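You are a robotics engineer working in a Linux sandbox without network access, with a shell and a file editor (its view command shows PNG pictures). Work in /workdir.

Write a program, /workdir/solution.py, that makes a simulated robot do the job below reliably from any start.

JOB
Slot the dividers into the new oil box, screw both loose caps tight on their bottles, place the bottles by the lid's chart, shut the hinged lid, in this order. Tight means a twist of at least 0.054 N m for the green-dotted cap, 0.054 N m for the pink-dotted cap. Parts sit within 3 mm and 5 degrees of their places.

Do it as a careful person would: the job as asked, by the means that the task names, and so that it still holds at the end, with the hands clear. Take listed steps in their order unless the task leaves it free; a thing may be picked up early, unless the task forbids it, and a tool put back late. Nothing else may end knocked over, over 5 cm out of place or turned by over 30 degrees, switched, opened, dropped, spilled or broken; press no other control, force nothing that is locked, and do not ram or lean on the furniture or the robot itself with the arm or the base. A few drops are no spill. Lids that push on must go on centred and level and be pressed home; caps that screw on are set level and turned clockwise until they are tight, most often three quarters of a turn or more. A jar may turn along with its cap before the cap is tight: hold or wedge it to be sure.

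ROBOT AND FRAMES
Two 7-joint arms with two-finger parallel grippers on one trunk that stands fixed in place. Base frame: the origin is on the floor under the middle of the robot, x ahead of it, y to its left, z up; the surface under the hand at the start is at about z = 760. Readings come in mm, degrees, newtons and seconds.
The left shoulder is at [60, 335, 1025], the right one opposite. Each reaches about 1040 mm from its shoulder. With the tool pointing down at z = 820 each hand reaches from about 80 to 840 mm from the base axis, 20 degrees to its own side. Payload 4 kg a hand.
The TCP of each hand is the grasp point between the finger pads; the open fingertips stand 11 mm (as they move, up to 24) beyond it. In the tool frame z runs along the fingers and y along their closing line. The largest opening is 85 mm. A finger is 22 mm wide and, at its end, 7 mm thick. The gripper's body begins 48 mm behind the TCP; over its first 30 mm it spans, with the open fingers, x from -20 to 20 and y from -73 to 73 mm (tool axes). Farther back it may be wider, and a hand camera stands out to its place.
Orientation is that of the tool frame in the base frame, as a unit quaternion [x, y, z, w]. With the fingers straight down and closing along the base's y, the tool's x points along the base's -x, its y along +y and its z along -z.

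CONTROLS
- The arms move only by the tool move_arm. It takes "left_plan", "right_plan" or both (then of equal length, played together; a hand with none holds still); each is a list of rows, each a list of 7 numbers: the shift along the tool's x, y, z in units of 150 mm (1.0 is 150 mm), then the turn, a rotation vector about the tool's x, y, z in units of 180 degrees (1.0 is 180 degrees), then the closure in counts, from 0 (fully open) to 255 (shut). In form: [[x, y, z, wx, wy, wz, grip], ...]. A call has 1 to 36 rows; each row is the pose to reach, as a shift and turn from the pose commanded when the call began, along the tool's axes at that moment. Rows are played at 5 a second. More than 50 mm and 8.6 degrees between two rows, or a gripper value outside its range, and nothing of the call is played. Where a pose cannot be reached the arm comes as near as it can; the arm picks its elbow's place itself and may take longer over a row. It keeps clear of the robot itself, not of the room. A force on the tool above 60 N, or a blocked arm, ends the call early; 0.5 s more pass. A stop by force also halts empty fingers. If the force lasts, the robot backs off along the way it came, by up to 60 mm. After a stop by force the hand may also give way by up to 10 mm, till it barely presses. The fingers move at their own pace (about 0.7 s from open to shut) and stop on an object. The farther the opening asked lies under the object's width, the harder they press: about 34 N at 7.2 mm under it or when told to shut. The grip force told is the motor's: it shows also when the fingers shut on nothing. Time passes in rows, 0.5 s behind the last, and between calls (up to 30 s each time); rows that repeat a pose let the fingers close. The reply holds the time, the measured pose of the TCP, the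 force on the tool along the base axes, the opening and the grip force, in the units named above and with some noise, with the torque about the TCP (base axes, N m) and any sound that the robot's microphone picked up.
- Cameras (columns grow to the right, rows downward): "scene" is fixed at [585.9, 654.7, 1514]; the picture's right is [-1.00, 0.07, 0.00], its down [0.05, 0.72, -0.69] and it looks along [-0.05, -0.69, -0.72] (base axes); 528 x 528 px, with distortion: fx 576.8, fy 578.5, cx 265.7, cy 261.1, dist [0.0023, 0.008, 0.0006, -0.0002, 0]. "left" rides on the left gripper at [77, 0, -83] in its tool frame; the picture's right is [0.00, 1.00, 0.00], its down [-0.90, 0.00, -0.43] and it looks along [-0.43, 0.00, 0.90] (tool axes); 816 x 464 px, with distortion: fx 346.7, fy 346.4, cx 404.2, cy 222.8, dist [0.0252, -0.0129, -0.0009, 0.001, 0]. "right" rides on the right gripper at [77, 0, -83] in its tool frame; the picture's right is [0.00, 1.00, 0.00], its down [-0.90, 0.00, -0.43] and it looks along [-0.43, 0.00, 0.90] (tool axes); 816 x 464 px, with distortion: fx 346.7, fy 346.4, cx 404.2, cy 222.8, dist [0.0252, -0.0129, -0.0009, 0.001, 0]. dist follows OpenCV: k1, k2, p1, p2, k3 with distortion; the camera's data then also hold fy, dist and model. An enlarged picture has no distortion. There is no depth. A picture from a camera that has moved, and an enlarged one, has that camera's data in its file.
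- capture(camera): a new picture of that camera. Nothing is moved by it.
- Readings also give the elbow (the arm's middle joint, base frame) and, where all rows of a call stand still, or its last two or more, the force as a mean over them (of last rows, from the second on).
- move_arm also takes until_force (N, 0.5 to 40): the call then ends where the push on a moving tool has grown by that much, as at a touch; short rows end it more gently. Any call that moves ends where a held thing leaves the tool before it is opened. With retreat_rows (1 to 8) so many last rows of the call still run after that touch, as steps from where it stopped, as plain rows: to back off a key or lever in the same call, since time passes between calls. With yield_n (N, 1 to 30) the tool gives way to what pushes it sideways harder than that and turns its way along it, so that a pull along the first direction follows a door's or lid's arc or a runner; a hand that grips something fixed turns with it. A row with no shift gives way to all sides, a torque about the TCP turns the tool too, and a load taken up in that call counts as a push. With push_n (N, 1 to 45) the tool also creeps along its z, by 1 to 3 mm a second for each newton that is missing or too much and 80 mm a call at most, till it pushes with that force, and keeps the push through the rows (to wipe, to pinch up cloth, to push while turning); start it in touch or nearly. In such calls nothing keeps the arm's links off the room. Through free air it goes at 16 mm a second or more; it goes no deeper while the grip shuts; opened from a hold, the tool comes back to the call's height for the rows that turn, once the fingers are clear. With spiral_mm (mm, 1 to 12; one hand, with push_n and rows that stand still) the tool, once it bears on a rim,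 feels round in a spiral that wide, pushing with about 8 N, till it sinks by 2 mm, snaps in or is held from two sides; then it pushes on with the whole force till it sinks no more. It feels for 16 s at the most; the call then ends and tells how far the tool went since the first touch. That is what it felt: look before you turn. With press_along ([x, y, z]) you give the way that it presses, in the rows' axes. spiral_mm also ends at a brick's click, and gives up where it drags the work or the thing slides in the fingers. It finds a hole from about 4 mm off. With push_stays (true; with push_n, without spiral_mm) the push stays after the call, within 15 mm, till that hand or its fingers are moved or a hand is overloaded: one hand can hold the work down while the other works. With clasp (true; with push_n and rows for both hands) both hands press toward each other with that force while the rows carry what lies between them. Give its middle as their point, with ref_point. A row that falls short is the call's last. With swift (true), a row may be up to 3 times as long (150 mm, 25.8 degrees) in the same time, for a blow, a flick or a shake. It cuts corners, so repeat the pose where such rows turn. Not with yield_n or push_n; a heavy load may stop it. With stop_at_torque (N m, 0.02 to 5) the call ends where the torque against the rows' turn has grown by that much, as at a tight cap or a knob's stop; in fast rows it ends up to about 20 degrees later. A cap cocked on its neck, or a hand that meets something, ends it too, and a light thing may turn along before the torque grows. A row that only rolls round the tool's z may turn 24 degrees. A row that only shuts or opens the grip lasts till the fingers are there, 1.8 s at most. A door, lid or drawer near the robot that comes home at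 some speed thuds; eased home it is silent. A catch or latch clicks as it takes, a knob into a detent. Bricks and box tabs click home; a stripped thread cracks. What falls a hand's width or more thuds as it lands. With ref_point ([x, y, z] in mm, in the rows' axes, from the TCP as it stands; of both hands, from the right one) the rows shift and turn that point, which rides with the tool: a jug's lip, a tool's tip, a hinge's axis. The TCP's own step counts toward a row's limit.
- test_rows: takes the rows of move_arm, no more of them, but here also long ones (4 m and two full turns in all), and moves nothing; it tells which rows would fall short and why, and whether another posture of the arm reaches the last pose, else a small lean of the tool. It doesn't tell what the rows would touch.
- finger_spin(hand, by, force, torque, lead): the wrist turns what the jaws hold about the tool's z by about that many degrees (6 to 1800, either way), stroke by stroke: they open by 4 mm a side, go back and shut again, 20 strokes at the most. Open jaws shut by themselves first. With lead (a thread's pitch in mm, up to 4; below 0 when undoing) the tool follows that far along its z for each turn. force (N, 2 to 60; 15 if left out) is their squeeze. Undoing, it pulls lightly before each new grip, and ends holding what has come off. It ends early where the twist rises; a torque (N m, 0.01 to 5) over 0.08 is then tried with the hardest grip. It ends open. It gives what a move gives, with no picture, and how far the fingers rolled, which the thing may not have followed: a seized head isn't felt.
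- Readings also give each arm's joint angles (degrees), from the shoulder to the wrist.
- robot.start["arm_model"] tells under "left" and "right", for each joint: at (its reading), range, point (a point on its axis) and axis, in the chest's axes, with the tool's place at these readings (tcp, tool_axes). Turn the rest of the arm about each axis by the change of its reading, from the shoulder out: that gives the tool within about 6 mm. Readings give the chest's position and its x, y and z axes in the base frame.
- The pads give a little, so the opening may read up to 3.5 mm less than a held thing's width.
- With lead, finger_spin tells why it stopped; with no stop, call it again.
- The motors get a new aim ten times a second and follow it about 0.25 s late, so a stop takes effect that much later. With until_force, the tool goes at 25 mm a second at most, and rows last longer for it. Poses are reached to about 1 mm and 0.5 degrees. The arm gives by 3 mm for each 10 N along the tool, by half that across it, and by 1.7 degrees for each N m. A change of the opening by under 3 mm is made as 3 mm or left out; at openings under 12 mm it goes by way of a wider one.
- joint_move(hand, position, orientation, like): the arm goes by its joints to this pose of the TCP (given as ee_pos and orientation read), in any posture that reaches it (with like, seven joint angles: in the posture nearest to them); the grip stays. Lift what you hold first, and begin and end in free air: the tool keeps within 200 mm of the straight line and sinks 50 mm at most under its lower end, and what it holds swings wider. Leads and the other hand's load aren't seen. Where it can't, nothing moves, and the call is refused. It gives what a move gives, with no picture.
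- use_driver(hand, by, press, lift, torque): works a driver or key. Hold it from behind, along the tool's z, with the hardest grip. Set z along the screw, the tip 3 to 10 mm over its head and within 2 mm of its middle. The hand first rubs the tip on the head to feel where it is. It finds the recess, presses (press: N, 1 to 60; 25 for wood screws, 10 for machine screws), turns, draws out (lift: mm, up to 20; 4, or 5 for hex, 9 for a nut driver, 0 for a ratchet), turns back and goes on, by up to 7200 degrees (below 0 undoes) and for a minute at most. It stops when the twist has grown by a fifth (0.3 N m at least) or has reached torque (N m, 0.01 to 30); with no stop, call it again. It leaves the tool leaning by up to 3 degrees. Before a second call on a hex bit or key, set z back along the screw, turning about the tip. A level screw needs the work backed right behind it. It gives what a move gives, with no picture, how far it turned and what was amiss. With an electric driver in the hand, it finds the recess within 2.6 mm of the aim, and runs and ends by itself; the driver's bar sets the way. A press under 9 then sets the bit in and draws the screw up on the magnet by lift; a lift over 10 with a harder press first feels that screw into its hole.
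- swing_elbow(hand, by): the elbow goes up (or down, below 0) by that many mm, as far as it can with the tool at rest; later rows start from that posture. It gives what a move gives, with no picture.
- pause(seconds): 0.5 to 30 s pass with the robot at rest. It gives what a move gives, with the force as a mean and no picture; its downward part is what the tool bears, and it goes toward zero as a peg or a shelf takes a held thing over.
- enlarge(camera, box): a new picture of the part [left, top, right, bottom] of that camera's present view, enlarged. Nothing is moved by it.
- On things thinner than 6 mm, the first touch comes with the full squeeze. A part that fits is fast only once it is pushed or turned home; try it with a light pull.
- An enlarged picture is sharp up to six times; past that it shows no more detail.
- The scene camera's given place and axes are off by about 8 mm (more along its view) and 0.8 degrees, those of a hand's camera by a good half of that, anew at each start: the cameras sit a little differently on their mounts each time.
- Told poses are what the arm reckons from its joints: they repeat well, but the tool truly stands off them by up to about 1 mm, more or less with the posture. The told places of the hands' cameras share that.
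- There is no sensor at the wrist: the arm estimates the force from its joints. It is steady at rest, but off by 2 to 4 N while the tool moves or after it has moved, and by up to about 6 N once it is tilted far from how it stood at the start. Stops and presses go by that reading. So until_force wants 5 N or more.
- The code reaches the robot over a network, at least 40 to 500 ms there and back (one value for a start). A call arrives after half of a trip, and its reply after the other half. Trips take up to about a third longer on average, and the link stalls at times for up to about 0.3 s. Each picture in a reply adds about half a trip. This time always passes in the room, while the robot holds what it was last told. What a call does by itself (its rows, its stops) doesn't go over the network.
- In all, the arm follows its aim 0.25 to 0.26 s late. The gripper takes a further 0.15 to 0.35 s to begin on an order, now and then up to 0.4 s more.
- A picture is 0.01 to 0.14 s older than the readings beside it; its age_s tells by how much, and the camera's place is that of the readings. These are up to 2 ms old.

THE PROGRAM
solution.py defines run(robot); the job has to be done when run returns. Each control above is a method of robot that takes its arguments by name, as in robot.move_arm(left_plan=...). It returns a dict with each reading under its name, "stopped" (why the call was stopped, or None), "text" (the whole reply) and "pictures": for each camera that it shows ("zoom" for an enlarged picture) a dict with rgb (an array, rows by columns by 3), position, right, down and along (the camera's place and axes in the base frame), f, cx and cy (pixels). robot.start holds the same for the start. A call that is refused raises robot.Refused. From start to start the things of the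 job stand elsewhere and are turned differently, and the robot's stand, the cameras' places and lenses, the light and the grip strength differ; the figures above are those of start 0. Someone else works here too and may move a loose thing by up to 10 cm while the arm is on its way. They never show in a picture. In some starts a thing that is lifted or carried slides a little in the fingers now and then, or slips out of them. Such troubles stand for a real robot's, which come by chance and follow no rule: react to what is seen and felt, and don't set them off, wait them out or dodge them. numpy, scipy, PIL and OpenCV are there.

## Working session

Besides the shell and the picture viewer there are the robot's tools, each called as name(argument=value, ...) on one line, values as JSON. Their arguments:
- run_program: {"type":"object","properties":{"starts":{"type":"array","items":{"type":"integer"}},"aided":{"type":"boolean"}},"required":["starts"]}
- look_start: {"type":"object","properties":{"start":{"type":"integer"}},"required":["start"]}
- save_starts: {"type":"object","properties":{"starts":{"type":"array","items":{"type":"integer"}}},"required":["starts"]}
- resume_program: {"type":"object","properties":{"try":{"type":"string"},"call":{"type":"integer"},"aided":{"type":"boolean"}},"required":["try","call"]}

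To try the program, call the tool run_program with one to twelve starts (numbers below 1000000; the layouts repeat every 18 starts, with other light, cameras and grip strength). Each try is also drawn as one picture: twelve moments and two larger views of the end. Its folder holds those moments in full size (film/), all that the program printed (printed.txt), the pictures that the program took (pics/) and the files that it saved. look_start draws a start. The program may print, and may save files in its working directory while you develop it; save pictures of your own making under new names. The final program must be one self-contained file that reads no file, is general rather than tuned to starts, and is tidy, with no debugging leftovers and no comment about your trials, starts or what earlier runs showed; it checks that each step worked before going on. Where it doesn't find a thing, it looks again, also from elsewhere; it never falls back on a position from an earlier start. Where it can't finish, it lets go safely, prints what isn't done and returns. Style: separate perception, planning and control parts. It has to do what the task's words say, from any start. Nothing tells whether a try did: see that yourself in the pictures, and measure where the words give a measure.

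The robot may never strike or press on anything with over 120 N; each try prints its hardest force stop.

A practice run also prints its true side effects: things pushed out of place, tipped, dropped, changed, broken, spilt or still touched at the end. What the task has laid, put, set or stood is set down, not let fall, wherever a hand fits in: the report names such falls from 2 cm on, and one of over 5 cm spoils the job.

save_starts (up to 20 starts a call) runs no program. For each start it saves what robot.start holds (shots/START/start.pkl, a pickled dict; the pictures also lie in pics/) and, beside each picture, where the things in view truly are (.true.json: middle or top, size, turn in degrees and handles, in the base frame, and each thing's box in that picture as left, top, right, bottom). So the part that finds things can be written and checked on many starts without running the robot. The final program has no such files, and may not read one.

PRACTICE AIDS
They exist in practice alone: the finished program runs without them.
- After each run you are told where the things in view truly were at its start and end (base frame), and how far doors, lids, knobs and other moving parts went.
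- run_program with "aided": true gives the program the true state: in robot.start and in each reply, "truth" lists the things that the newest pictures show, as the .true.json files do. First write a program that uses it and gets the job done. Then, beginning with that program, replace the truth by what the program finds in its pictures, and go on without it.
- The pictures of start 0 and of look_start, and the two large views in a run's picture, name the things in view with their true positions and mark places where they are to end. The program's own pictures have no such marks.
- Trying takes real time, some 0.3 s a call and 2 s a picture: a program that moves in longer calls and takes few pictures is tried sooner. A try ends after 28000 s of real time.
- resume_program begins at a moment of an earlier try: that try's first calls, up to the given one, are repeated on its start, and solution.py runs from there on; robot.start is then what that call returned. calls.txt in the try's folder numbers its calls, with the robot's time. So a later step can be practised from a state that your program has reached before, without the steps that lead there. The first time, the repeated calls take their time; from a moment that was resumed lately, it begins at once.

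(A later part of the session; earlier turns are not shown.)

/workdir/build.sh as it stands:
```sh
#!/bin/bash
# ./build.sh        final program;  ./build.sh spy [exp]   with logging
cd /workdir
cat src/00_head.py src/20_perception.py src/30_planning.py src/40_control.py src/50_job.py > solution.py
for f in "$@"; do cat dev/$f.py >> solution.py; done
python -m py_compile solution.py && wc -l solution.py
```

run_program(starts=[800,801,802,803,804,805,806,807,808,809,810,811], aided=false)

```text
start 800: the program ran to its end; ended at 1108 s after 726 calls; force stops 0; side effects: none; picture: runs/036_start800/film.png
truly, at the start (base frame, mm): long divider middle [660.0, -165.0, 785.0], turned -90.0 degrees; short divider middle [560.0, -165.0, 785.0], turned -90.0 degrees; long divider middle [610.0, -165.0, 785.0], turned -90.0 degrees; short divider middle [510.0, -165.0, 785.0], turned -90.0 degrees; patchouli oil bottle middle [600.0, 213.0, 799.0], turned -115.0 degrees; lime oil bottle middle [507.0, 133.0, 797.0], turned -120.0 degrees; clove oil bottle middle [660.0, 155.0, 799.0], turned -91.0 degrees; jasmine oil bottle middle [660.0, 271.0, 799.0], turned -104.0 degrees; chamomile oil bottle middle [600.0, 267.0, 799.0], turned -67.0 degrees; rose oil bottle middle [526.0, 198.0, 797.0], turned 158.0 degrees; pepper oil bottle middle [616.0, 160.0, 799.0], turned -99.0 degrees; mandarin oil bottle middle [540.0, 271.0, 799.0], turned -106.0 degrees; juniper oil bottle middle [685.0, 221.0, 799.0], turned -139.0 degrees; green-dotted cap middle [491.0, 73.0, 778.0], turned -90.0 degrees; pink-dotted cap middle [432.0, 198.0, 770.0], turned -96.0 degrees; hinged lid middle [703.0, 30.0, 868.0], turned to 108.0 degrees (shut 0.0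, open 108.0)
truly, at the end (base frame, mm): long divider middle [590.0, 48.0, 790.0], turned 0.0 degrees; short divider middle [610.0, 29.0, 790.0], turned -90.0 degrees; long divider middle [590.0, 11.0, 790.0], turned 0.0 degrees; short divider middle [570.0, 29.0, 790.0], turned -90.0 degrees; patchouli oil bottle middle [630.0, 66.0, 804.0], turned -41.0 degrees; lime oil bottle middle [630.0, 30.0, 802.0], turned 160.0 degrees; clove oil bottle middle [631.0, -7.0, 804.0], turned -136.0 degrees; jasmine oil bottle middle [592.0, 65.0, 804.0], turned -149.0 degrees; chamomile oil bottle middle [590.0, 29.0, 804.0], turned -112.0 degrees; rose oil bottle middle [591.0, -6.0, 802.0], turned 39.0 degrees; pepper oil bottle middle [550.0, 66.0, 804.0], turned -114.0 degrees; mandarin oil bottle middle [551.0, 29.0, 804.0], turned -136.0 degrees; juniper oil bottle middle [550.0, -7.0, 804.0], turned -155.0 degrees; green-dotted cap middle [630.0, 30.0, 825.0], turned 157.0 degrees; pink-dotted cap middle [591.0, -6.0, 825.0], turned -123.0 degrees; hinged lid middle [590.0, 29.0, 840.0], turned to -0.0 degrees (shut 0.0, open 108.0)
truly, parts that move: hinged lid turns from 0 (shut) to 108 (open) degrees: 108 at the start, -0 to 108 on the way, -0 at the end
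Done: finding the box and reading its chart
Done: slotting the dividers
Setback: the thing slipped out of the fingers
Done: screwing the caps tight
Done: placing the bottles
Done: shutting the lid

start 801: the program ran to its end; ended at 1464 s after 749 calls; force stops 0; side effects: none; picture: runs/036_start801/film.png
truly, at the start (base frame, mm): long divider middle [560.0, -65.0, 785.0], turned -90.0 degrees; short divider middle [460.0, -65.0, 785.0], turned -90.0 degrees; long divider middle [510.0, -65.0, 785.0], turned -90.0 degrees; short divider middle [410.0, -65.0, 785.0], turned -90.0 degrees; patchouli oil bottle middle [500.0, 313.0, 799.0], turned -115.0 degrees; lime oil bottle middle [427.0, 243.0, 797.0], turned 29.0 degrees; clove oil bottle middle [560.0, 255.0, 799.0], turned -91.0 degrees; jasmine oil bottle middle [554.0, 440.0, 772.0], turned 179.0 degrees; chamomile oil bottle middle [531.0, 359.0, 799.0], turned -168.0 degrees; rose oil bottle middle [440.0, 309.0, 797.0], turned -80.0 degrees; pepper oil bottle middle [494.0, 221.0, 799.0], turned -82.0 degrees; mandarin oil bottle middle [442.0, 440.0, 772.0], turned -180.0 degrees; juniper oil bottle middle [571.0, 306.0, 799.0], turned 45.0 degrees; green-dotted cap middle [326.0, 264.0, 770.0], turned -80.0 degrees; pink-dotted cap middle [383.0, 309.0, 778.0], turned -90.0 degrees; hinged lid middle [603.0, 130.0, 868.0], turned to 108.0 degrees (shut 0.0, open 108.0)
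truly, at the end (base frame, mm): long divider middle [490.0, 148.0, 790.0], turned 0.0 degrees; short divider middle [510.0, 129.0, 790.0], turned -90.0 degrees; long divider middle [490.0, 111.0, 790.0], turned 0.0 degrees; short divider middle [470.0, 129.0, 790.0], turned -90.0 degrees; patchouli oil bottle middle [529.0, 166.0, 804.0], turned -55.0 degrees; lime oil bottle middle [531.0, 130.0, 802.0], turned -93.0 degrees; clove oil bottle middle [531.0, 93.0, 804.0], turned -136.0 degrees; jasmine oil bottle middle [492.0, 166.0, 804.0], turned 126.0 degrees; chamomile oil bottle middle [490.0, 129.0, 804.0], turned 147.0 degrees; rose oil bottle middle [491.0, 92.0, 802.0], turned 148.0 degrees; pepper oil bottle middle [450.0, 167.0, 804.0], turned -37.0 degrees; mandarin oil bottle middle [451.0, 129.0, 804.0], turned 169.0 degrees; juniper oil bottle middle [451.0, 92.0, 804.0], turned 15.0 degrees; green-dotted cap middle [531.0, 130.0, 825.0], turned 11.0 degrees; pink-dotted cap middle [491.0, 92.0, 825.0], turned 111.0 degrees; hinged lid middle [490.0, 129.0, 840.0], turned to -0.0 degrees (shut 0.0, open 108.0)
truly, parts that move: hinged lid turns from 0 (shut) to 108 (open) degrees: 108 at the start, -0 to 108 on the way, -0 at the end
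Done: finding the box and reading its chart
Done: slotting the dividers
Done: screwing the caps tight
Done: placing the bottles
Done: shutting the lid

start 802: the program ran to its end; ended at 1128 s after 636 calls; force stops 0; side effects: none; picture: runs/036_start802/film.png
truly, at the start (base frame, mm): long divider middle [610.0, -215.0, 785.0], turned -90.0 degrees; short divider middle [510.0, -215.0, 785.0], turned -90.0 degrees; long divider middle [560.0, -215.0, 785.0], turned -90.0 degrees; short divider middle [460.0, -215.0, 785.0], turned -90.0 degrees; patchouli oil bottle middle [550.0, 163.0, 799.0], turned -115.0 degrees; lime oil bottle middle [480.0, 83.0, 797.0], turned 58.0 degrees; clove oil bottle middle [610.0, 105.0, 799.0], turned -91.0 degrees; jasmine oil bottle middle [582.0, 322.0, 790.0], turned 66.0 degrees; chamomile oil bottle middle [586.0, 228.0, 799.0], turned -107.0 degrees; rose oil bottle middle [490.0, 159.0, 797.0], turned -80.0 degrees; pepper oil bottle middle [550.0, 101.0, 799.0], turned -93.0 degrees; mandarin oil bottle middle [511.0, 279.0, 790.0], turned -2.0 degrees; juniper oil bottle middle [610.0, 159.0, 799.0], turned -69.0 degrees; green-dotted cap middle [382.0, 84.0, 769.0], turned 172.0 degrees; pink-dotted cap middle [378.0, 150.0, 769.0], turned 38.0 degrees; hinged lid middle [653.0, -20.0, 868.0], turned to 108.0 degrees (shut 0.0, open 108.0)
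truly, at the end (base frame, mm): long divider middle [540.0, -2.0, 790.0], turned 0.0 degrees; short divider middle [560.0, -21.0, 790.0], turned -90.0 degrees; long divider middle [540.0, -39.0, 790.0], turned 0.0 degrees; short divider middle [520.0, -21.0, 790.0], turned -90.0 degrees; patchouli oil bottle middle [579.0, 18.0, 804.0], turned -40.0 degrees; lime oil bottle middle [579.0, -21.0, 802.0], turned -12.0 degrees; clove oil bottle middle [580.0, -57.0, 804.0], turned -121.0 degrees; jasmine oil bottle middle [540.0, 16.0, 804.0], turned 21.0 degrees; chamomile oil bottle middle [540.0, -20.0, 804.0], turned -138.0 degrees; rose oil bottle middle [540.0, -57.0, 802.0], turned 164.0 degrees; pepper oil bottle middle [500.0, 15.0, 804.0], turned -123.0 degrees; mandarin oil bottle middle [500.0, -20.0, 804.0], turned -47.0 degrees; juniper oil bottle middle [500.0, -57.0, 804.0], turned -99.0 degrees; green-dotted cap middle [579.0, -21.0, 825.0], turned 91.0 degrees; pink-dotted cap middle [540.0, -57.0, 825.0], turned -125.0 degrees; hinged lid middle [540.0, -20.0, 840.0], turned to -0.0 degrees (shut 0.0, open 108.0)
truly, parts that move: hinged lid turns from 0 (shut) to 108 (open) degrees: 108 at the start, -0 to 108 on the way, -0 at the end
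Done: finding the box and reading its chart
Done: slotting the dividers
Done: screwing the caps tight
Done: placing the bottles
Done: shutting the lid

start 803: the program ran to its end; ended at 1099 s after 655 calls; force stops 0; side effects: none; picture: runs/036_start803/film.png
truly, at the start (base frame, mm): long divider middle [610.0, -215.0, 785.0], turned -90.0 degrees; short divider middle [510.0, -215.0, 785.0], turned -90.0 degrees; long divider middle [560.0, -215.0, 785.0], turned -90.0 degrees; short divider middle [460.0, -215.0, 785.0], turned -90.0 degrees; patchouli oil bottle middle [550.0, 163.0, 799.0], turned -115.0 degrees; lime oil bottle middle [501.0, 78.0, 797.0], turned 79.0 degrees; clove oil bottle middle [610.0, 105.0, 799.0], turned -91.0 degrees; jasmine oil bottle middle [634.0, 221.0, 799.0], turned -17.0 degrees; chamomile oil bottle middle [557.0, 251.0, 799.0], turned 176.0 degrees; rose oil bottle middle [490.0, 159.0, 797.0], turned -80.0 degrees; pepper oil bottle middle [550.0, 101.0, 799.0], turned -93.0 degrees; mandarin oil bottle middle [516.0, 247.0, 799.0], turned -107.0 degrees; juniper oil bottle middle [632.0, 164.0, 799.0], turned 41.0 degrees; green-dotted cap middle [445.0, 71.0, 778.0], turned -35.0 degrees; pink-dotted cap middle [406.0, 160.0, 778.0], turned 167.0 degrees; hinged lid middle [653.0, -20.0, 868.0], turned to 108.0 degrees (shut 0.0, open 108.0)
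truly, at the end (base frame, mm): long divider middle [540.0, -3.0, 790.0], turned 0.0 degrees; short divider middle [560.0, -21.0, 790.0], turned -90.0 degrees; long divider middle [540.0, -40.0, 790.0], turned 0.0 degrees; short divider middle [520.0, -21.0, 790.0], turned -90.0 degrees; patchouli oil bottle middle [580.0, 17.0, 804.0], turned -40.0 degrees; lime oil bottle middle [580.0, -20.0, 802.0], turned 35.0 degrees; clove oil bottle middle [580.0, -58.0, 804.0], turned -121.0 degrees; jasmine oil bottle middle [541.0, 16.0, 804.0], turned -47.0 degrees; chamomile oil bottle middle [541.0, -21.0, 804.0], turned 146.0 degrees; rose oil bottle middle [541.0, -58.0, 802.0], turned 178.0 degrees; pepper oil bottle middle [501.0, 16.0, 804.0], turned -123.0 degrees; mandarin oil bottle middle [501.0, -21.0, 804.0], turned -138.0 degrees; juniper oil bottle middle [501.0, -57.0, 804.0], turned 11.0 degrees; green-dotted cap middle [580.0, -20.0, 825.0], turned -102.0 degrees; pink-dotted cap middle [541.0, -58.0, 825.0], turned -16.0 degrees; hinged lid middle [540.0, -21.0, 840.0], turned to -0.0 degrees (shut 0.0, open 108.0)
truly, parts that move: hinged lid turns from 0 (shut) to 108 (open) degrees: 108 at the start, -0 to 108 on the way, -0 at the end
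Done: finding the box and reading its chart
Done: slotting the dividers
Setback: the jaws closed to 0.0 mm on a thing 21 mm wide
Done: screwing the caps tight
Done: placing the bottles
Done: shutting the lid

start 804: the program ran to its end; ended at 1198 s after 831 calls; force stops 0; side effects: none; picture: runs/036_start804/film.png
truly, at the start (base frame, mm): long divider middle [710.0, -215.0, 785.0], turned -90.0 degrees; short divider middle [610.0, -215.0, 785.0], turned -90.0 degrees; long divider middle [660.0, -215.0, 785.0], turned -90.0 degrees; short divider middle [560.0, -215.0, 785.0], turned -90.0 degrees; patchouli oil bottle middle [650.0, 163.0, 799.0], turned -115.0 degrees; lime oil bottle middle [590.0, 105.0, 797.0], turned -78.0 degrees; clove oil bottle middle [710.0, 105.0, 799.0], turned -91.0 degrees; jasmine oil bottle middle [710.0, 221.0, 799.0], turned -104.0 degrees; chamomile oil bottle middle [650.0, 217.0, 799.0], turned -67.0 degrees; rose oil bottle middle [590.0, 159.0, 797.0], turned -80.0 degrees; pepper oil bottle middle [661.0, 113.0, 799.0], turned -138.0 degrees; mandarin oil bottle middle [590.0, 221.0, 799.0], turned -106.0 degrees; juniper oil bottle middle [710.0, 159.0, 799.0], turned -69.0 degrees; green-dotted cap middle [478.0, 18.0, 769.0], turned 174.0 degrees; pink-dotted cap middle [501.0, 159.0, 778.0], turned -179.0 degrees; hinged lid middle [753.0, -20.0, 868.0], turned to 108.0 degrees (shut 0.0, open 108.0)
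truly, at the end (base frame, mm): long divider middle [640.0, -2.0, 790.0], turned 0.0 degrees; short divider middle [660.0, -21.0, 790.0], turned -90.0 degrees; long divider middle [640.0, -39.0, 790.0], turned 0.0 degrees; short divider middle [620.0, -21.0, 790.0], turned -90.0 degrees; patchouli oil bottle middle [679.0, 17.0, 804.0], turned -168.0 degrees; lime oil bottle middle [679.0, -20.0, 802.0], turned -117.0 degrees; clove oil bottle middle [679.0, -58.0, 804.0], turned -135.0 degrees; jasmine oil bottle middle [641.0, 16.0, 804.0], turned -134.0 degrees; chamomile oil bottle middle [641.0, -21.0, 804.0], turned -67.0 degrees; rose oil bottle middle [640.0, -57.0, 802.0], turned 115.0 degrees; pepper oil bottle middle [602.0, 16.0, 804.0], turned -154.0 degrees; mandarin oil bottle middle [602.0, -21.0, 804.0], turned -136.0 degrees; juniper oil bottle middle [601.0, -57.0, 804.0], turned -84.0 degrees; green-dotted cap middle [679.0, -20.0, 825.0], turned 93.0 degrees; pink-dotted cap middle [640.0, -57.0, 825.0], turned -12.0 degrees; hinged lid middle [640.0, -20.0, 840.0], turned to -0.0 degrees (shut 0.0, open 108.0)
truly, parts that move: hinged lid turns from 0 (shut) to 108 (open) degrees: 108 at the start, -0 to 108 on the way, -0 at the end
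Done: finding the box and reading its chart
Done: slotting the dividers
Done: screwing the caps tight
Setback: the thing slipped out of the fingers
Setback: the thing slipped out of the fingers
Setback: the thing met something before it was down
Setback: the thing slipped out of the fingers
Done: placing the bottles
Done: shutting the lid

start 805: the program ran to its end; ended at 1094 s after 641 calls; force stops 0; side effects: none; picture: runs/036_start805/film.png
truly, at the start (base frame, mm): long divider middle [660.0, -215.0, 785.0], turned -90.0 degrees; short divider middle [560.0, -215.0, 785.0], turned -90.0 degrees; long divider middle [610.0, -215.0, 785.0], turned -90.0 degrees; short divider middle [510.0, -215.0, 785.0], turned -90.0 degrees; patchouli oil bottle middle [607.0, 139.0, 799.0], turned -15.0 degrees; lime oil bottle middle [485.0, 31.0, 797.0], turned -56.0 degrees; clove oil bottle middle [660.0, 105.0, 799.0], turned -91.0 degrees; jasmine oil bottle middle [647.0, 222.0, 799.0], turned -171.0 degrees; chamomile oil bottle middle [600.0, 217.0, 799.0], turned -67.0 degrees; rose oil bottle middle [469.0, 128.0, 797.0], turned -46.0 degrees; pepper oil bottle middle [612.0, 76.0, 799.0], turned 131.0 degrees; mandarin oil bottle middle [514.0, 219.0, 799.0], turned -161.0 degrees; juniper oil bottle middle [660.0, 159.0, 799.0], turned -69.0 degrees; green-dotted cap middle [435.0, 34.0, 769.0], turned 133.0 degrees; pink-dotted cap middle [449.0, 186.0, 778.0], turned -140.0 degrees; hinged lid middle [703.0, -20.0, 868.0], turned to 108.0 degrees (shut 0.0, open 108.0)
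truly, at the end (base frame, mm): long divider middle [590.0, -2.0, 790.0], turned 0.0 degrees; short divider middle [610.0, -21.0, 790.0], turned -90.0 degrees; long divider middle [590.0, -39.0, 790.0], turned 0.0 degrees; short divider middle [570.0, -21.0, 790.0], turned -90.0 degrees; patchouli oil bottle middle [629.0, 16.0, 804.0], turned 60.0 degrees; lime oil bottle middle [630.0, -20.0, 802.0], turned -129.0 degrees; clove oil bottle middle [630.0, -58.0, 804.0], turned -136.0 degrees; jasmine oil bottle middle [591.0, 16.0, 804.0], turned 159.0 degrees; chamomile oil bottle middle [590.0, -20.0, 804.0], turned -97.0 degrees; rose oil bottle middle [590.0, -57.0, 802.0], turned -155.0 degrees; pepper oil bottle middle [550.0, 16.0, 804.0], turned 176.0 degrees; mandarin oil bottle middle [551.0, -19.0, 804.0], turned 169.0 degrees; juniper oil bottle middle [552.0, -57.0, 804.0], turned -99.0 degrees; green-dotted cap middle [630.0, -20.0, 825.0], turned 31.0 degrees; pink-dotted cap middle [590.0, -57.0, 825.0], turned 165.0 degrees; hinged lid middle [590.0, -21.0, 840.0], turned to -0.0 degrees (shut 0.0, open 108.0)
truly, parts that move: hinged lid turns from 0 (shut) to 108 (open) degrees: 108 at the start, -0 to 108 on the way, -0 at the end
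Done: finding the box and reading its chart
Done: slotting the dividers
Done: screwing the caps tight
Done: placing the bottles
Done: shutting the lid

start 806: the program ran to its end; ended at 1036 s after 683 calls; force stops 0; side effects: none; picture: runs/036_start806/film.png
truly, at the start (base frame, mm): long divider middle [710.0, -165.0, 785.0], turned -90.0 degrees; short divider middle [610.0, -165.0, 785.0], turned -90.0 degrees; long divider middle [660.0, -165.0, 785.0], turned -90.0 degrees; short divider middle [560.0, -165.0, 785.0], turned -90.0 degrees; patchouli oil bottle middle [650.0, 213.0, 799.0], turned -115.0 degrees; lime oil bottle middle [576.0, 131.0, 797.0], turned 20.0 degrees; clove oil bottle middle [710.0, 155.0, 799.0], turned -91.0 degrees; jasmine oil bottle middle [672.0, 347.0, 773.0], turned 0.0 degrees; chamomile oil bottle middle [650.0, 267.0, 799.0], turned -67.0 degrees; rose oil bottle middle [590.0, 209.0, 797.0], turned -80.0 degrees; pepper oil bottle middle [667.0, 141.0, 799.0], turned -120.0 degrees; mandarin oil bottle middle [590.0, 271.0, 799.0], turned -106.0 degrees; juniper oil bottle middle [710.0, 209.0, 799.0], turned -69.0 degrees; green-dotted cap middle [496.0, 99.0, 778.0], turned 149.0 degrees; pink-dotted cap middle [533.0, 209.0, 778.0], turned -90.0 degrees; hinged lid middle [753.0, 30.0, 868.0], turned to 108.0 degrees (shut 0.0, open 108.0)
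truly, at the end (base frame, mm): long divider middle [640.0, 48.0, 790.0], turned -180.0 degrees; short divider middle [660.0, 29.0, 790.0], turned -90.0 degrees; long divider middle [640.0, 11.0, 790.0], turned 0.0 degrees; short divider middle [620.0, 29.0, 790.0], turned -90.0 degrees; patchouli oil bottle middle [678.0, 67.0, 804.0], turned -40.0 degrees; lime oil bottle middle [679.0, 30.0, 802.0], turned -69.0 degrees; clove oil bottle middle [679.0, -7.0, 804.0], turned -136.0 degrees; jasmine oil bottle middle [639.0, 66.0, 804.0], turned -59.0 degrees; chamomile oil bottle middle [640.0, 30.0, 804.0], turned -112.0 degrees; rose oil bottle middle [640.0, -7.0, 802.0], turned 166.0 degrees; pepper oil bottle middle [600.0, 66.0, 804.0], turned -151.0 degrees; mandarin oil bottle middle [600.0, 30.0, 804.0], turned -151.0 degrees; juniper oil bottle middle [600.0, -7.0, 804.0], turned -84.0 degrees; green-dotted cap middle [679.0, 30.0, 825.0], turned 45.0 degrees; pink-dotted cap middle [640.0, -7.0, 825.0], turned 118.0 degrees; hinged lid middle [640.0, 29.0, 840.0], turned to -0.0 degrees (shut 0.0, open 108.0)
truly, parts that move: hinged lid turns from 0 (shut) to 108 (open) degrees: 108 at the start, -0 to 108 on the way, -0 at the end
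Done: finding the box and reading its chart
Done: slotting the dividers
Setback: the jaws closed to 0.0 mm on a thing 21 mm wide
Done: screwing the caps tight
Done: placing the bottles
Done: shutting the lid

start 807: the program ran to its end; ended at 1072 s after 700 calls; force stops 0; side effects: none; picture: runs/036_start807/film.png
truly, at the start (base frame, mm): long divider middle [610.0, -215.0, 785.0], turned -90.0 degrees; short divider middle [510.0, -215.0, 785.0], turned -90.0 degrees; long divider middle [560.0, -215.0, 785.0], turned -90.0 degrees; short divider middle [460.0, -215.0, 785.0], turned -90.0 degrees; patchouli oil bottle middle [550.0, 163.0, 799.0], turned -115.0 degrees; lime oil bottle middle [490.0, 105.0, 797.0], turned -78.0 degrees; clove oil bottle middle [609.0, 85.0, 799.0], turned -1.0 degrees; jasmine oil bottle middle [607.0, 297.0, 790.0], turned -179.0 degrees; chamomile oil bottle middle [556.0, 304.0, 790.0], turned 178.0 degrees; rose oil bottle middle [490.0, 159.0, 797.0], turned -80.0 degrees; pepper oil bottle middle [550.0, 101.0, 799.0], turned -93.0 degrees; mandarin oil bottle middle [449.0, 227.0, 799.0], turned -150.0 degrees; juniper oil bottle middle [617.0, 179.0, 799.0], turned 21.0 degrees; green-dotted cap middle [375.0, 88.0, 770.0], turned 80.0 degrees; pink-dotted cap middle [433.0, 159.0, 778.0], turned -90.0 degrees; hinged lid middle [653.0, -20.0, 868.0], turned to 108.0 degrees (shut 0.0, open 108.0)
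truly, at the end (base frame, mm): long divider middle [540.0, -3.0, 790.0], turned 0.0 degrees; short divider middle [561.0, -21.0, 790.0], turned -90.0 degrees; long divider middle [540.0, -40.0, 790.0], turned 0.0 degrees; short divider middle [521.0, -21.0, 790.0], turned -90.0 degrees; patchouli oil bottle middle [581.0, 16.0, 804.0], turned -145.0 degrees; lime oil bottle middle [581.0, -21.0, 802.0], turned -164.0 degrees; clove oil bottle middle [580.0, -59.0, 804.0], turned -16.0 degrees; jasmine oil bottle middle [541.0, 16.0, 804.0], turned 136.0 degrees; chamomile oil bottle middle [542.0, -21.0, 804.0], turned 133.0 degrees; rose oil bottle middle [541.0, -58.0, 802.0], turned -180.0 degrees; pepper oil bottle middle [501.0, 16.0, 804.0], turned -123.0 degrees; mandarin oil bottle middle [502.0, -22.0, 804.0], turned 180.0 degrees; juniper oil bottle middle [501.0, -58.0, 804.0], turned -9.0 degrees; green-dotted cap middle [581.0, -21.0, 825.0], turned -96.0 degrees; pink-dotted cap middle [541.0, -58.0, 825.0], turned 94.0 degrees; hinged lid middle [540.0, -21.0, 840.0], turned to -0.0 degrees (shut 0.0, open 108.0)
truly, parts that move: hinged lid turns from 0 (shut) to 108 (open) degrees: 108 at the start, -0 to 108 on the way, -0 at the end
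Done: finding the box and reading its chart
Done: slotting the dividers
Done: screwing the caps tight
Done: placing the bottles
Done: shutting the lid

start 808: the program ran to its end; ended at 1012 s after 635 calls; force stops 0; side effects: none; picture: runs/036_start808/film.png
truly, at the start (base frame, mm): long divider middle [610.0, -215.0, 785.0], turned -90.0 degrees; short divider middle [510.0, -215.0, 785.0], turned -90.0 degrees; long divider middle [560.0, -215.0, 785.0], turned -90.0 degrees; short divider middle [460.0, -215.0, 785.0], turned -90.0 degrees; patchouli oil bottle middle [553.0, 145.0, 799.0], turned 27.0 degrees; lime oil bottle middle [454.0, 101.0, 797.0], turned 180.0 degrees; clove oil bottle middle [610.0, 105.0, 799.0], turned -91.0 degrees; jasmine oil bottle middle [637.0, 337.0, 790.0], turned -25.0 degrees; chamomile oil bottle middle [587.0, 302.0, 790.0], turned -52.0 degrees; rose oil bottle middle [490.0, 159.0, 797.0], turned -80.0 degrees; pepper oil bottle middle [550.0, 101.0, 799.0], turned -93.0 degrees; mandarin oil bottle middle [469.0, 216.0, 799.0], turned 93.0 degrees; juniper oil bottle middle [610.0, 159.0, 799.0], turned -69.0 degrees; green-dotted cap middle [415.0, 78.0, 778.0], turned -42.0 degrees; pink-dotted cap middle [424.0, 184.0, 778.0], turned 54.0 degrees; hinged lid middle [653.0, -20.0, 868.0], turned to 108.0 degrees (shut 0.0, open 108.0)
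truly, at the end (base frame, mm): long divider middle [540.0, -2.0, 790.0], turned 0.0 degrees; short divider middle [561.0, -21.0, 790.0], turned -90.0 degrees; long divider middle [540.0, -39.0, 790.0], turned 0.0 degrees; short divider middle [521.0, -21.0, 790.0], turned -90.0 degrees; patchouli oil bottle middle [579.0, 16.0, 804.0], turned 102.0 degrees; lime oil bottle middle [581.0, -20.0, 802.0], turned 109.0 degrees; clove oil bottle middle [582.0, -57.0, 804.0], turned -121.0 degrees; jasmine oil bottle middle [540.0, 16.0, 804.0], turned -70.0 degrees; chamomile oil bottle middle [540.0, -20.0, 804.0], turned -97.0 degrees; rose oil bottle middle [541.0, -58.0, 802.0], turned 165.0 degrees; pepper oil bottle middle [501.0, 15.0, 804.0], turned -63.0 degrees; mandarin oil bottle middle [502.0, -21.0, 804.0], turned 49.0 degrees; juniper oil bottle middle [501.0, -57.0, 804.0], turned -99.0 degrees; green-dotted cap middle [581.0, -20.0, 825.0], turned 179.0 degrees; pink-dotted cap middle [541.0, -58.0, 825.0], turned -107.0 degrees; hinged lid middle [540.0, -21.0, 840.0], turned to -0.0 degrees (shut 0.0, open 108.0)
truly, parts that move: hinged lid turns from 0 (shut) to 108 (open) degrees: 108 at the start, -0 to 108 on the way, -0 at the end
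Done: finding the box and reading its chart
Done: slotting the dividers
Done: screwing the caps tight
Done: placing the bottles
Done: shutting the lid

start 809: the program ran to its end; ended at 1048 s after 695 calls; force stops 0; side effects: none; picture: runs/036_start809/film.png
truly, at the start (base frame, mm): long divider middle [710.0, -215.0, 785.0], turned -90.0 degrees; short divider middle [610.0, -215.0, 785.0], turned -90.0 degrees; long divider middle [660.0, -215.0, 785.0], turned -90.0 degrees; short divider middle [560.0, -215.0, 785.0], turned -90.0 degrees; patchouli oil bottle middle [637.0, 145.0, 799.0], turned 110.0 degrees; lime oil bottle middle [590.0, 105.0, 797.0], turned -78.0 degrees; clove oil bottle middle [725.0, 107.0, 799.0], turned -100.0 degrees; jasmine oil bottle middle [735.0, 228.0, 799.0], turned 16.0 degrees; chamomile oil bottle middle [693.0, 225.0, 799.0], turned -84.0 degrees; rose oil bottle middle [590.0, 159.0, 797.0], turned -80.0 degrees; pepper oil bottle middle [650.0, 101.0, 799.0], turned -93.0 degrees; mandarin oil bottle middle [562.0, 298.0, 773.0], turned 2.0 degrees; juniper oil bottle middle [735.0, 156.0, 799.0], turned 83.0 degrees; green-dotted cap middle [477.0, 63.0, 770.0], turned -87.0 degrees; pink-dotted cap middle [544.0, 148.0, 778.0], turned -138.0 degrees; hinged lid middle [753.0, -20.0, 868.0], turned to 108.0 degrees (shut 0.0, open 108.0)
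truly, at the end (base frame, mm): long divider middle [640.0, -2.0, 790.0], turned 0.0 degrees; short divider middle [660.0, -21.0, 790.0], turned -90.0 degrees; long divider middle [640.0, -39.0, 790.0], turned 0.0 degrees; short divider middle [620.0, -21.0, 790.0], turned -90.0 degrees; patchouli oil bottle middle [680.0, 17.0, 804.0], turned 81.0 degrees; lime oil bottle middle [680.0, -19.0, 802.0], turned -153.0 degrees; clove oil bottle middle [681.0, -57.0, 804.0], turned -100.0 degrees; jasmine oil bottle middle [640.0, 16.0, 804.0], turned -14.0 degrees; chamomile oil bottle middle [640.0, -20.0, 804.0], turned -115.0 degrees; rose oil bottle middle [640.0, -57.0, 802.0], turned 162.0 degrees; pepper oil bottle middle [601.0, 17.0, 804.0], turned -63.0 degrees; mandarin oil bottle middle [601.0, -20.0, 804.0], turned -108.0 degrees; juniper oil bottle middle [599.0, -57.0, 804.0], turned -36.0 degrees; green-dotted cap middle [680.0, -19.0, 825.0], turned 164.0 degrees; pink-dotted cap middle [640.0, -57.0, 825.0], turned 77.0 degrees; hinged lid middle [640.0, -20.0, 840.0], turned to -0.0 degrees (shut 0.0, open 108.0)
truly, parts that move: hinged lid turns from 0 (shut) to 108 (open) degrees: 108 at the start, -0 to 108 on the way, -0 at the end
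Done: finding the box and reading its chart
Done: slotting the dividers
Done: screwing the caps tight
Done: placing the bottles
Done: shutting the lid

start 810: the program ran to its end; ended at 1180 s after 753 calls; force stops 0; side effects: none; picture: runs/036_start810/film.png
truly, at the start (base frame, mm): long divider middle [660.0, -215.0, 785.0], turned -90.0 degrees; short divider middle [560.0, -215.0, 785.0], turned -90.0 degrees; long divider middle [610.0, -215.0, 785.0], turned -90.0 degrees; short divider middle [510.0, -215.0, 785.0], turned -90.0 degrees; patchouli oil bottle middle [600.0, 163.0, 799.0], turned -115.0 degrees; lime oil bottle middle [540.0, 105.0, 797.0], turned -78.0 degrees; clove oil bottle middle [660.0, 105.0, 799.0], turned -91.0 degrees; jasmine oil bottle middle [660.0, 221.0, 799.0], turned -104.0 degrees; chamomile oil bottle middle [608.0, 297.0, 773.0], turned -6.0 degrees; rose oil bottle middle [540.0, 159.0, 797.0], turned -80.0 degrees; pepper oil bottle middle [600.0, 101.0, 799.0], turned -93.0 degrees; mandarin oil bottle middle [544.0, 299.0, 772.0], turned 173.0 degrees; juniper oil bottle middle [660.0, 159.0, 799.0], turned -69.0 degrees; green-dotted cap middle [432.0, 130.0, 770.0], turned -97.0 degrees; pink-dotted cap middle [495.0, 183.0, 778.0], turned -113.0 degrees; hinged lid middle [703.0, -20.0, 868.0], turned to 108.0 degrees (shut 0.0, open 108.0)
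truly, at the end (base frame, mm): long divider middle [590.0, -3.0, 790.0], turned 0.0 degrees; short divider middle [610.0, -21.0, 790.0], turned -90.0 degrees; long divider middle [590.0, -40.0, 790.0], turned 0.0 degrees; short divider middle [570.0, -21.0, 790.0], turned -90.0 degrees; patchouli oil bottle middle [629.0, 16.0, 804.0], turned -40.0 degrees; lime oil bottle middle [630.0, -21.0, 802.0], turned -152.0 degrees; clove oil bottle middle [629.0, -58.0, 804.0], turned -136.0 degrees; jasmine oil bottle middle [592.0, 15.0, 804.0], turned -134.0 degrees; chamomile oil bottle middle [590.0, -21.0, 804.0], turned -104.0 degrees; rose oil bottle middle [590.0, -58.0, 802.0], turned 153.0 degrees; pepper oil bottle middle [551.0, 15.0, 804.0], turned -123.0 degrees; mandarin oil bottle middle [551.0, -21.0, 804.0], turned -175.0 degrees; juniper oil bottle middle [551.0, -59.0, 804.0], turned -99.0 degrees; green-dotted cap middle [630.0, -21.0, 825.0], turned -77.0 degrees; pink-dotted cap middle [590.0, -58.0, 825.0], turned 92.0 degrees; hinged lid middle [590.0, -21.0, 840.0], turned to -0.0 degrees (shut 0.0, open 108.0)
truly, parts that move: hinged lid turns from 0 (shut) to 108 (open) degrees: 108 at the start, -0 to 108 on the way, -0 at the end
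Done: finding the box and reading its chart
Done: slotting the dividers
Done: screwing the caps tight
Done: placing the bottles
Done: shutting the lid

start 811: the program ran to its end; ended at 1745 s after 1234 calls; force stops 0; side effects: none; picture: runs/036_start811/film.png
truly, at the start (base frame, mm): long divider middle [560.0, -265.0, 785.0], turned -90.0 degrees; short divider middle [460.0, -265.0, 785.0], turned -90.0 degrees; long divider middle [510.0, -265.0, 785.0], turned -90.0 degrees; short divider middle [410.0, -265.0, 785.0], turned -90.0 degrees; patchouli oil bottle middle [500.0, 113.0, 799.0], turned -115.0 degrees; lime oil bottle middle [440.0, 55.0, 797.0], turned -78.0 degrees; clove oil bottle middle [560.0, 55.0, 799.0], turned -91.0 degrees; jasmine oil bottle middle [560.0, 171.0, 799.0], turned -104.0 degrees; chamomile oil bottle middle [541.0, 252.0, 772.0], turned -177.0 degrees; rose oil bottle middle [402.0, 100.0, 797.0], turned -25.0 degrees; pepper oil bottle middle [500.0, 51.0, 799.0], turned -93.0 degrees; mandarin oil bottle middle [462.0, 203.0, 799.0], turned -41.0 degrees; juniper oil bottle middle [560.0, 109.0, 799.0], turned -69.0 degrees; green-dotted cap middle [384.0, 12.0, 778.0], turned -172.0 degrees; pink-dotted cap middle [352.0, 105.0, 778.0], turned -176.0 degrees; hinged lid middle [603.0, -70.0, 868.0], turned to 108.0 degrees (shut 0.0, open 108.0)
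truly, at the end (base frame, mm): long divider middle [490.0, -100.0, 790.0], turned -4.0 degrees; short divider middle [479.0, -178.0, 770.0], turned 177.0 degrees; long divider middle [492.0, -63.0, 790.0], turned -4.0 degrees; short divider middle [372.0, -263.0, 770.0], turned -93.0 degrees; patchouli oil bottle middle [501.0, 113.0, 799.0], turned -115.0 degrees; lime oil bottle middle [441.0, 55.0, 797.0], turned -78.0 degrees; clove oil bottle middle [561.0, 55.0, 799.0], turned -91.0 degrees; jasmine oil bottle middle [560.0, 171.0, 799.0], turned -104.0 degrees; chamomile oil bottle middle [541.0, 252.0, 772.0], turned -177.0 degrees; rose oil bottle middle [403.0, 100.0, 797.0], turned -25.0 degrees; pepper oil bottle middle [501.0, 51.0, 799.0], turned -93.0 degrees; mandarin oil bottle middle [462.0, 203.0, 799.0], turned -41.0 degrees; juniper oil bottle middle [561.0, 109.0, 799.0], turned -69.0 degrees; green-dotted cap middle [385.0, 12.0, 778.0], turned -172.0 degrees; pink-dotted cap middle [353.0, 105.0, 778.0], turned -176.0 degrees; hinged lid middle [604.0, -89.0, 868.0], turned to 108.0 degrees (shut 0.0, open 108.0)
truly, parts that move: hinged lid turns from 0 (shut) to 108 (open) degrees: 108 at the start, 108 to 108 on the way, 108 at the end
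Done: finding the box and reading its chart
Setback: the thing slipped out of the fingers
Setback: the thing slipped out of the fingers
Setback: the divider does not find its grooves
Setback: the divider does not find its grooves
Setback: the thing slipped out of the fingers
Setback: the divider does not find its grooves
Setback: the divider does not find its grooves
Setback: the divider does not find its grooves
Setback: no free place for the divider
Setback: the thing slipped out of the fingers
Setback: the jaws closed to 0.0 mm on a thing 31 mm wide
Setback: the jaws closed to 0.0 mm on a thing 31 mm wide
Not done: slotting the dividers
Not done: screwing the caps tight
Not done: placing the bottles
Not done: shutting the lid
```

View /workdir/runs/036_start811/film.png

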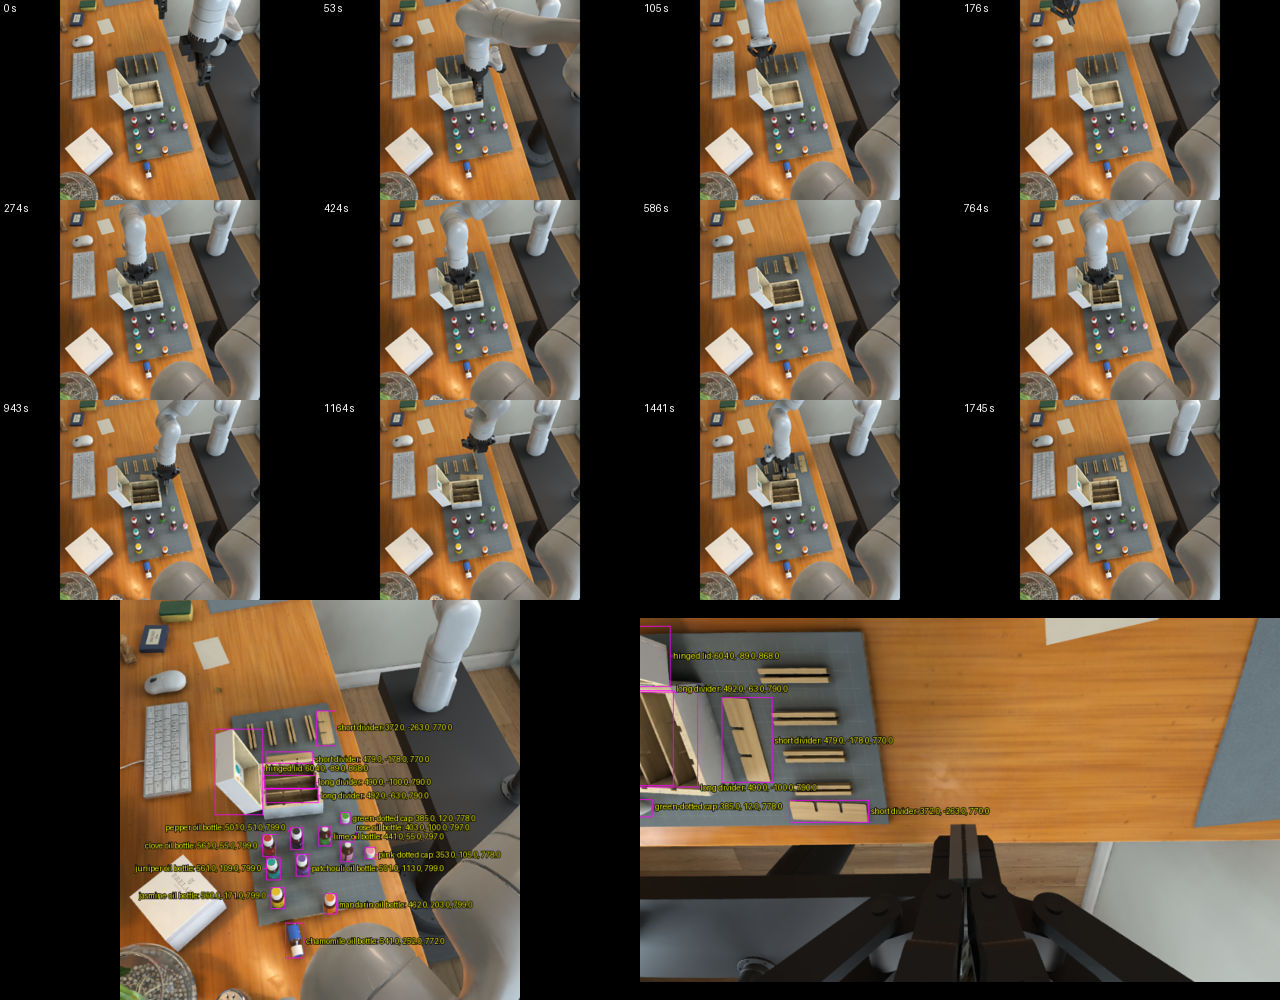

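```bash
cd /workdir; sed -n 100,110p runs/036_start811/calls.txt | cut -c1-250; wc -l runs/036_start811/calls.txt; ./build.sh spy
```

```text
100 156.8 s move_arm
101 158.2 s move_arm
102 159.2 s move_arm
103 162.9 s move_arm
104 166.3 s move_arm
105 167.4 s pause
106 167.4 s capture
107 169.4 s move_arm
108 170.5 s pause
109 170.6 s enlarge
110 171.7 s pause
1234 runs/036_start811/calls.txt
2571 solution.py
```

run_program(starts=[811,803], aided=true)

```text
start 811: the program ran to its end; ended at 988 s after 663 calls; force stops 0; side effects: none; picture: runs/037_start811/film.png
truly, at the start (base frame, mm): long divider middle [560.0, -265.0, 785.0], turned -90.0 degrees; short divider middle [460.0, -265.0, 785.0], turned -90.0 degrees; long divider middle [510.0, -265.0, 785.0], turned -90.0 degrees; short divider middle [410.0, -265.0, 785.0], turned -90.0 degrees; patchouli oil bottle middle [500.0, 113.0, 799.0], turned -115.0 degrees; lime oil bottle middle [440.0, 55.0, 797.0], turned -78.0 degrees; clove oil bottle middle [560.0, 55.0, 799.0], turned -91.0 degrees; jasmine oil bottle middle [560.0, 171.0, 799.0], turned -104.0 degrees; chamomile oil bottle middle [541.0, 252.0, 772.0], turned -177.0 degrees; rose oil bottle middle [402.0, 100.0, 797.0], turned -25.0 degrees; pepper oil bottle middle [500.0, 51.0, 799.0], turned -93.0 degrees; mandarin oil bottle middle [462.0, 203.0, 799.0], turned -41.0 degrees; juniper oil bottle middle [560.0, 109.0, 799.0], turned -69.0 degrees; green-dotted cap middle [384.0, 12.0, 778.0], turned -172.0 degrees; pink-dotted cap middle [352.0, 105.0, 778.0], turned -176.0 degrees; hinged lid middle [603.0, -70.0, 868.0], turned to 108.0 degrees (shut 0.0, open 108.0)
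truly, at the end (base frame, mm): long divider middle [490.0, -52.0, 790.0], turned 0.0 degrees; short divider middle [510.0, -71.0, 790.0], turned -90.0 degrees; long divider middle [490.0, -89.0, 790.0], turned 0.0 degrees; short divider middle [470.0, -70.0, 790.0], turned -90.0 degrees; patchouli oil bottle middle [530.0, -33.0, 804.0], turned -25.0 degrees; lime oil bottle middle [529.0, -69.0, 802.0], turned -143.0 degrees; clove oil bottle middle [530.0, -106.0, 804.0], turned -121.0 degrees; jasmine oil bottle middle [491.0, -34.0, 804.0], turned -134.0 degrees; chamomile oil bottle middle [490.0, -71.0, 804.0], turned -172.0 degrees; rose oil bottle middle [490.0, -107.0, 802.0], turned -121.0 degrees; pepper oil bottle middle [451.0, -33.0, 804.0], turned -78.0 degrees; mandarin oil bottle middle [450.0, -70.0, 804.0], turned -86.0 degrees; juniper oil bottle middle [450.0, -107.0, 804.0], turned -84.0 degrees; green-dotted cap middle [529.0, -69.0, 825.0], turned 49.0 degrees; pink-dotted cap middle [490.0, -107.0, 825.0], turned 59.0 degrees; hinged lid middle [490.0, -70.0, 840.0], turned to -0.0 degrees (shut 0.0, open 108.0)
truly, parts that move: hinged lid turns from 0 (shut) to 108 (open) degrees: 108 at the start, -0 to 108 on the way, -0 at the end
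                                                                                                                                                                                                                                                                                                                                                                                                                                                                                                                                                                                                                                                                                                                                                                                                                                                                                                                                                                                                                                                                                                                                                                                                                                                                                                                                                                                                                                                                                                                                                                                                                                                                                                                                                                                                                                                                                                                                                                                                                                                                                                                                                                                                                                                                                                                                                                                                                                                                                                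                                                                                
END t 987.5 cpu 41

start 803: the program ran to its end; ended at 1069 s after 633 calls; force stops 0; side effects: none; picture: runs/037_start803/film.png
truly, at the start (base frame, mm): long divider middle [610.0, -215.0, 785.0], turned -90.0 degrees; short divider middle [510.0, -215.0, 785.0], turned -90.0 degrees; long divider middle [560.0, -215.0, 785.0], turned -90.0 degrees; short divider middle [460.0, -215.0, 785.0], turned -90.0 degrees; patchouli oil bottle middle [550.0, 163.0, 799.0], turned -115.0 degrees; lime oil bottle middle [501.0, 78.0, 797.0], turned 79.0 degrees; clove oil bottle middle [610.0, 105.0, 799.0], turned -91.0 degrees; jasmine oil bottle middle [634.0, 221.0, 799.0], turned -17.0 degrees; chamomile oil bottle middle [557.0, 251.0, 799.0], turned 176.0 degrees; rose oil bottle middle [490.0, 159.0, 797.0], turned -80.0 degrees; pepper oil bottle middle [550.0, 101.0, 799.0], turned -93.0 degrees; mandarin oil bottle middle [516.0, 247.0, 799.0], turned -107.0 degrees; juniper oil bottle middle [632.0, 164.0, 799.0], turned 41.0 degrees; green-dotted cap middle [445.0, 71.0, 778.0], turned -35.0 degrees; pink-dotted cap middle [406.0, 160.0, 778.0], turned 167.0 degrees; hinged lid middle [653.0, -20.0, 868.0], turned to 108.0 degrees (shut 0.0, open 108.0)
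truly, at the end (base frame, mm): long divider middle [540.0, -2.0, 790.0], turned 0.0 degrees; short divider middle [560.0, -21.0, 790.0], turned -90.0 degrees; long divider middle [540.0, -39.0, 790.0], turned 0.0 degrees; short divider middle [520.0, -21.0, 790.0], turned -90.0 degrees; patchouli oil bottle middle [580.0, 16.0, 804.0], turned -40.0 degrees; lime oil bottle middle [580.0, -20.0, 802.0], turned 39.0 degrees; clove oil bottle middle [579.0, -57.0, 804.0], turned -121.0 degrees; jasmine oil bottle middle [540.0, 15.0, 804.0], turned -47.0 degrees; chamomile oil bottle middle [540.0, -20.0, 804.0], turned 146.0 degrees; rose oil bottle middle [540.0, -57.0, 802.0], turned 167.0 degrees; pepper oil bottle middle [501.0, 16.0, 804.0], turned -123.0 degrees; mandarin oil bottle middle [501.0, -20.0, 804.0], turned -137.0 degrees; juniper oil bottle middle [500.0, -56.0, 804.0], turned 11.0 degrees; green-dotted cap middle [580.0, -20.0, 825.0], turned -99.0 degrees; pink-dotted cap middle [540.0, -57.0, 825.0], turned 37.0 degrees; hinged lid middle [540.0, -21.0, 840.0], turned to -0.0 degrees (shut 0.0, open 108.0)
truly, parts that move: hinged lid turns from 0 (shut) to 108 (open) degrees: 108 at the start, -0 to 108 on the way, -0 at the end
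                                                                                                                                                                                                                                                                                                                                                                                                                                                                                                                                                                                                                                                                                                                                                                                                                                                                                                                                                                                                                                                                                                                                                                                                                                                                                                                                                                                                                                                                                                                                                                                                                                                                                                                                                                                                                                                                                                                                                                                                                                                                                                                                                                                                                                                                                                                                                                                                                                                                                                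                                                                               
END t 1069.1 cpu 41
```

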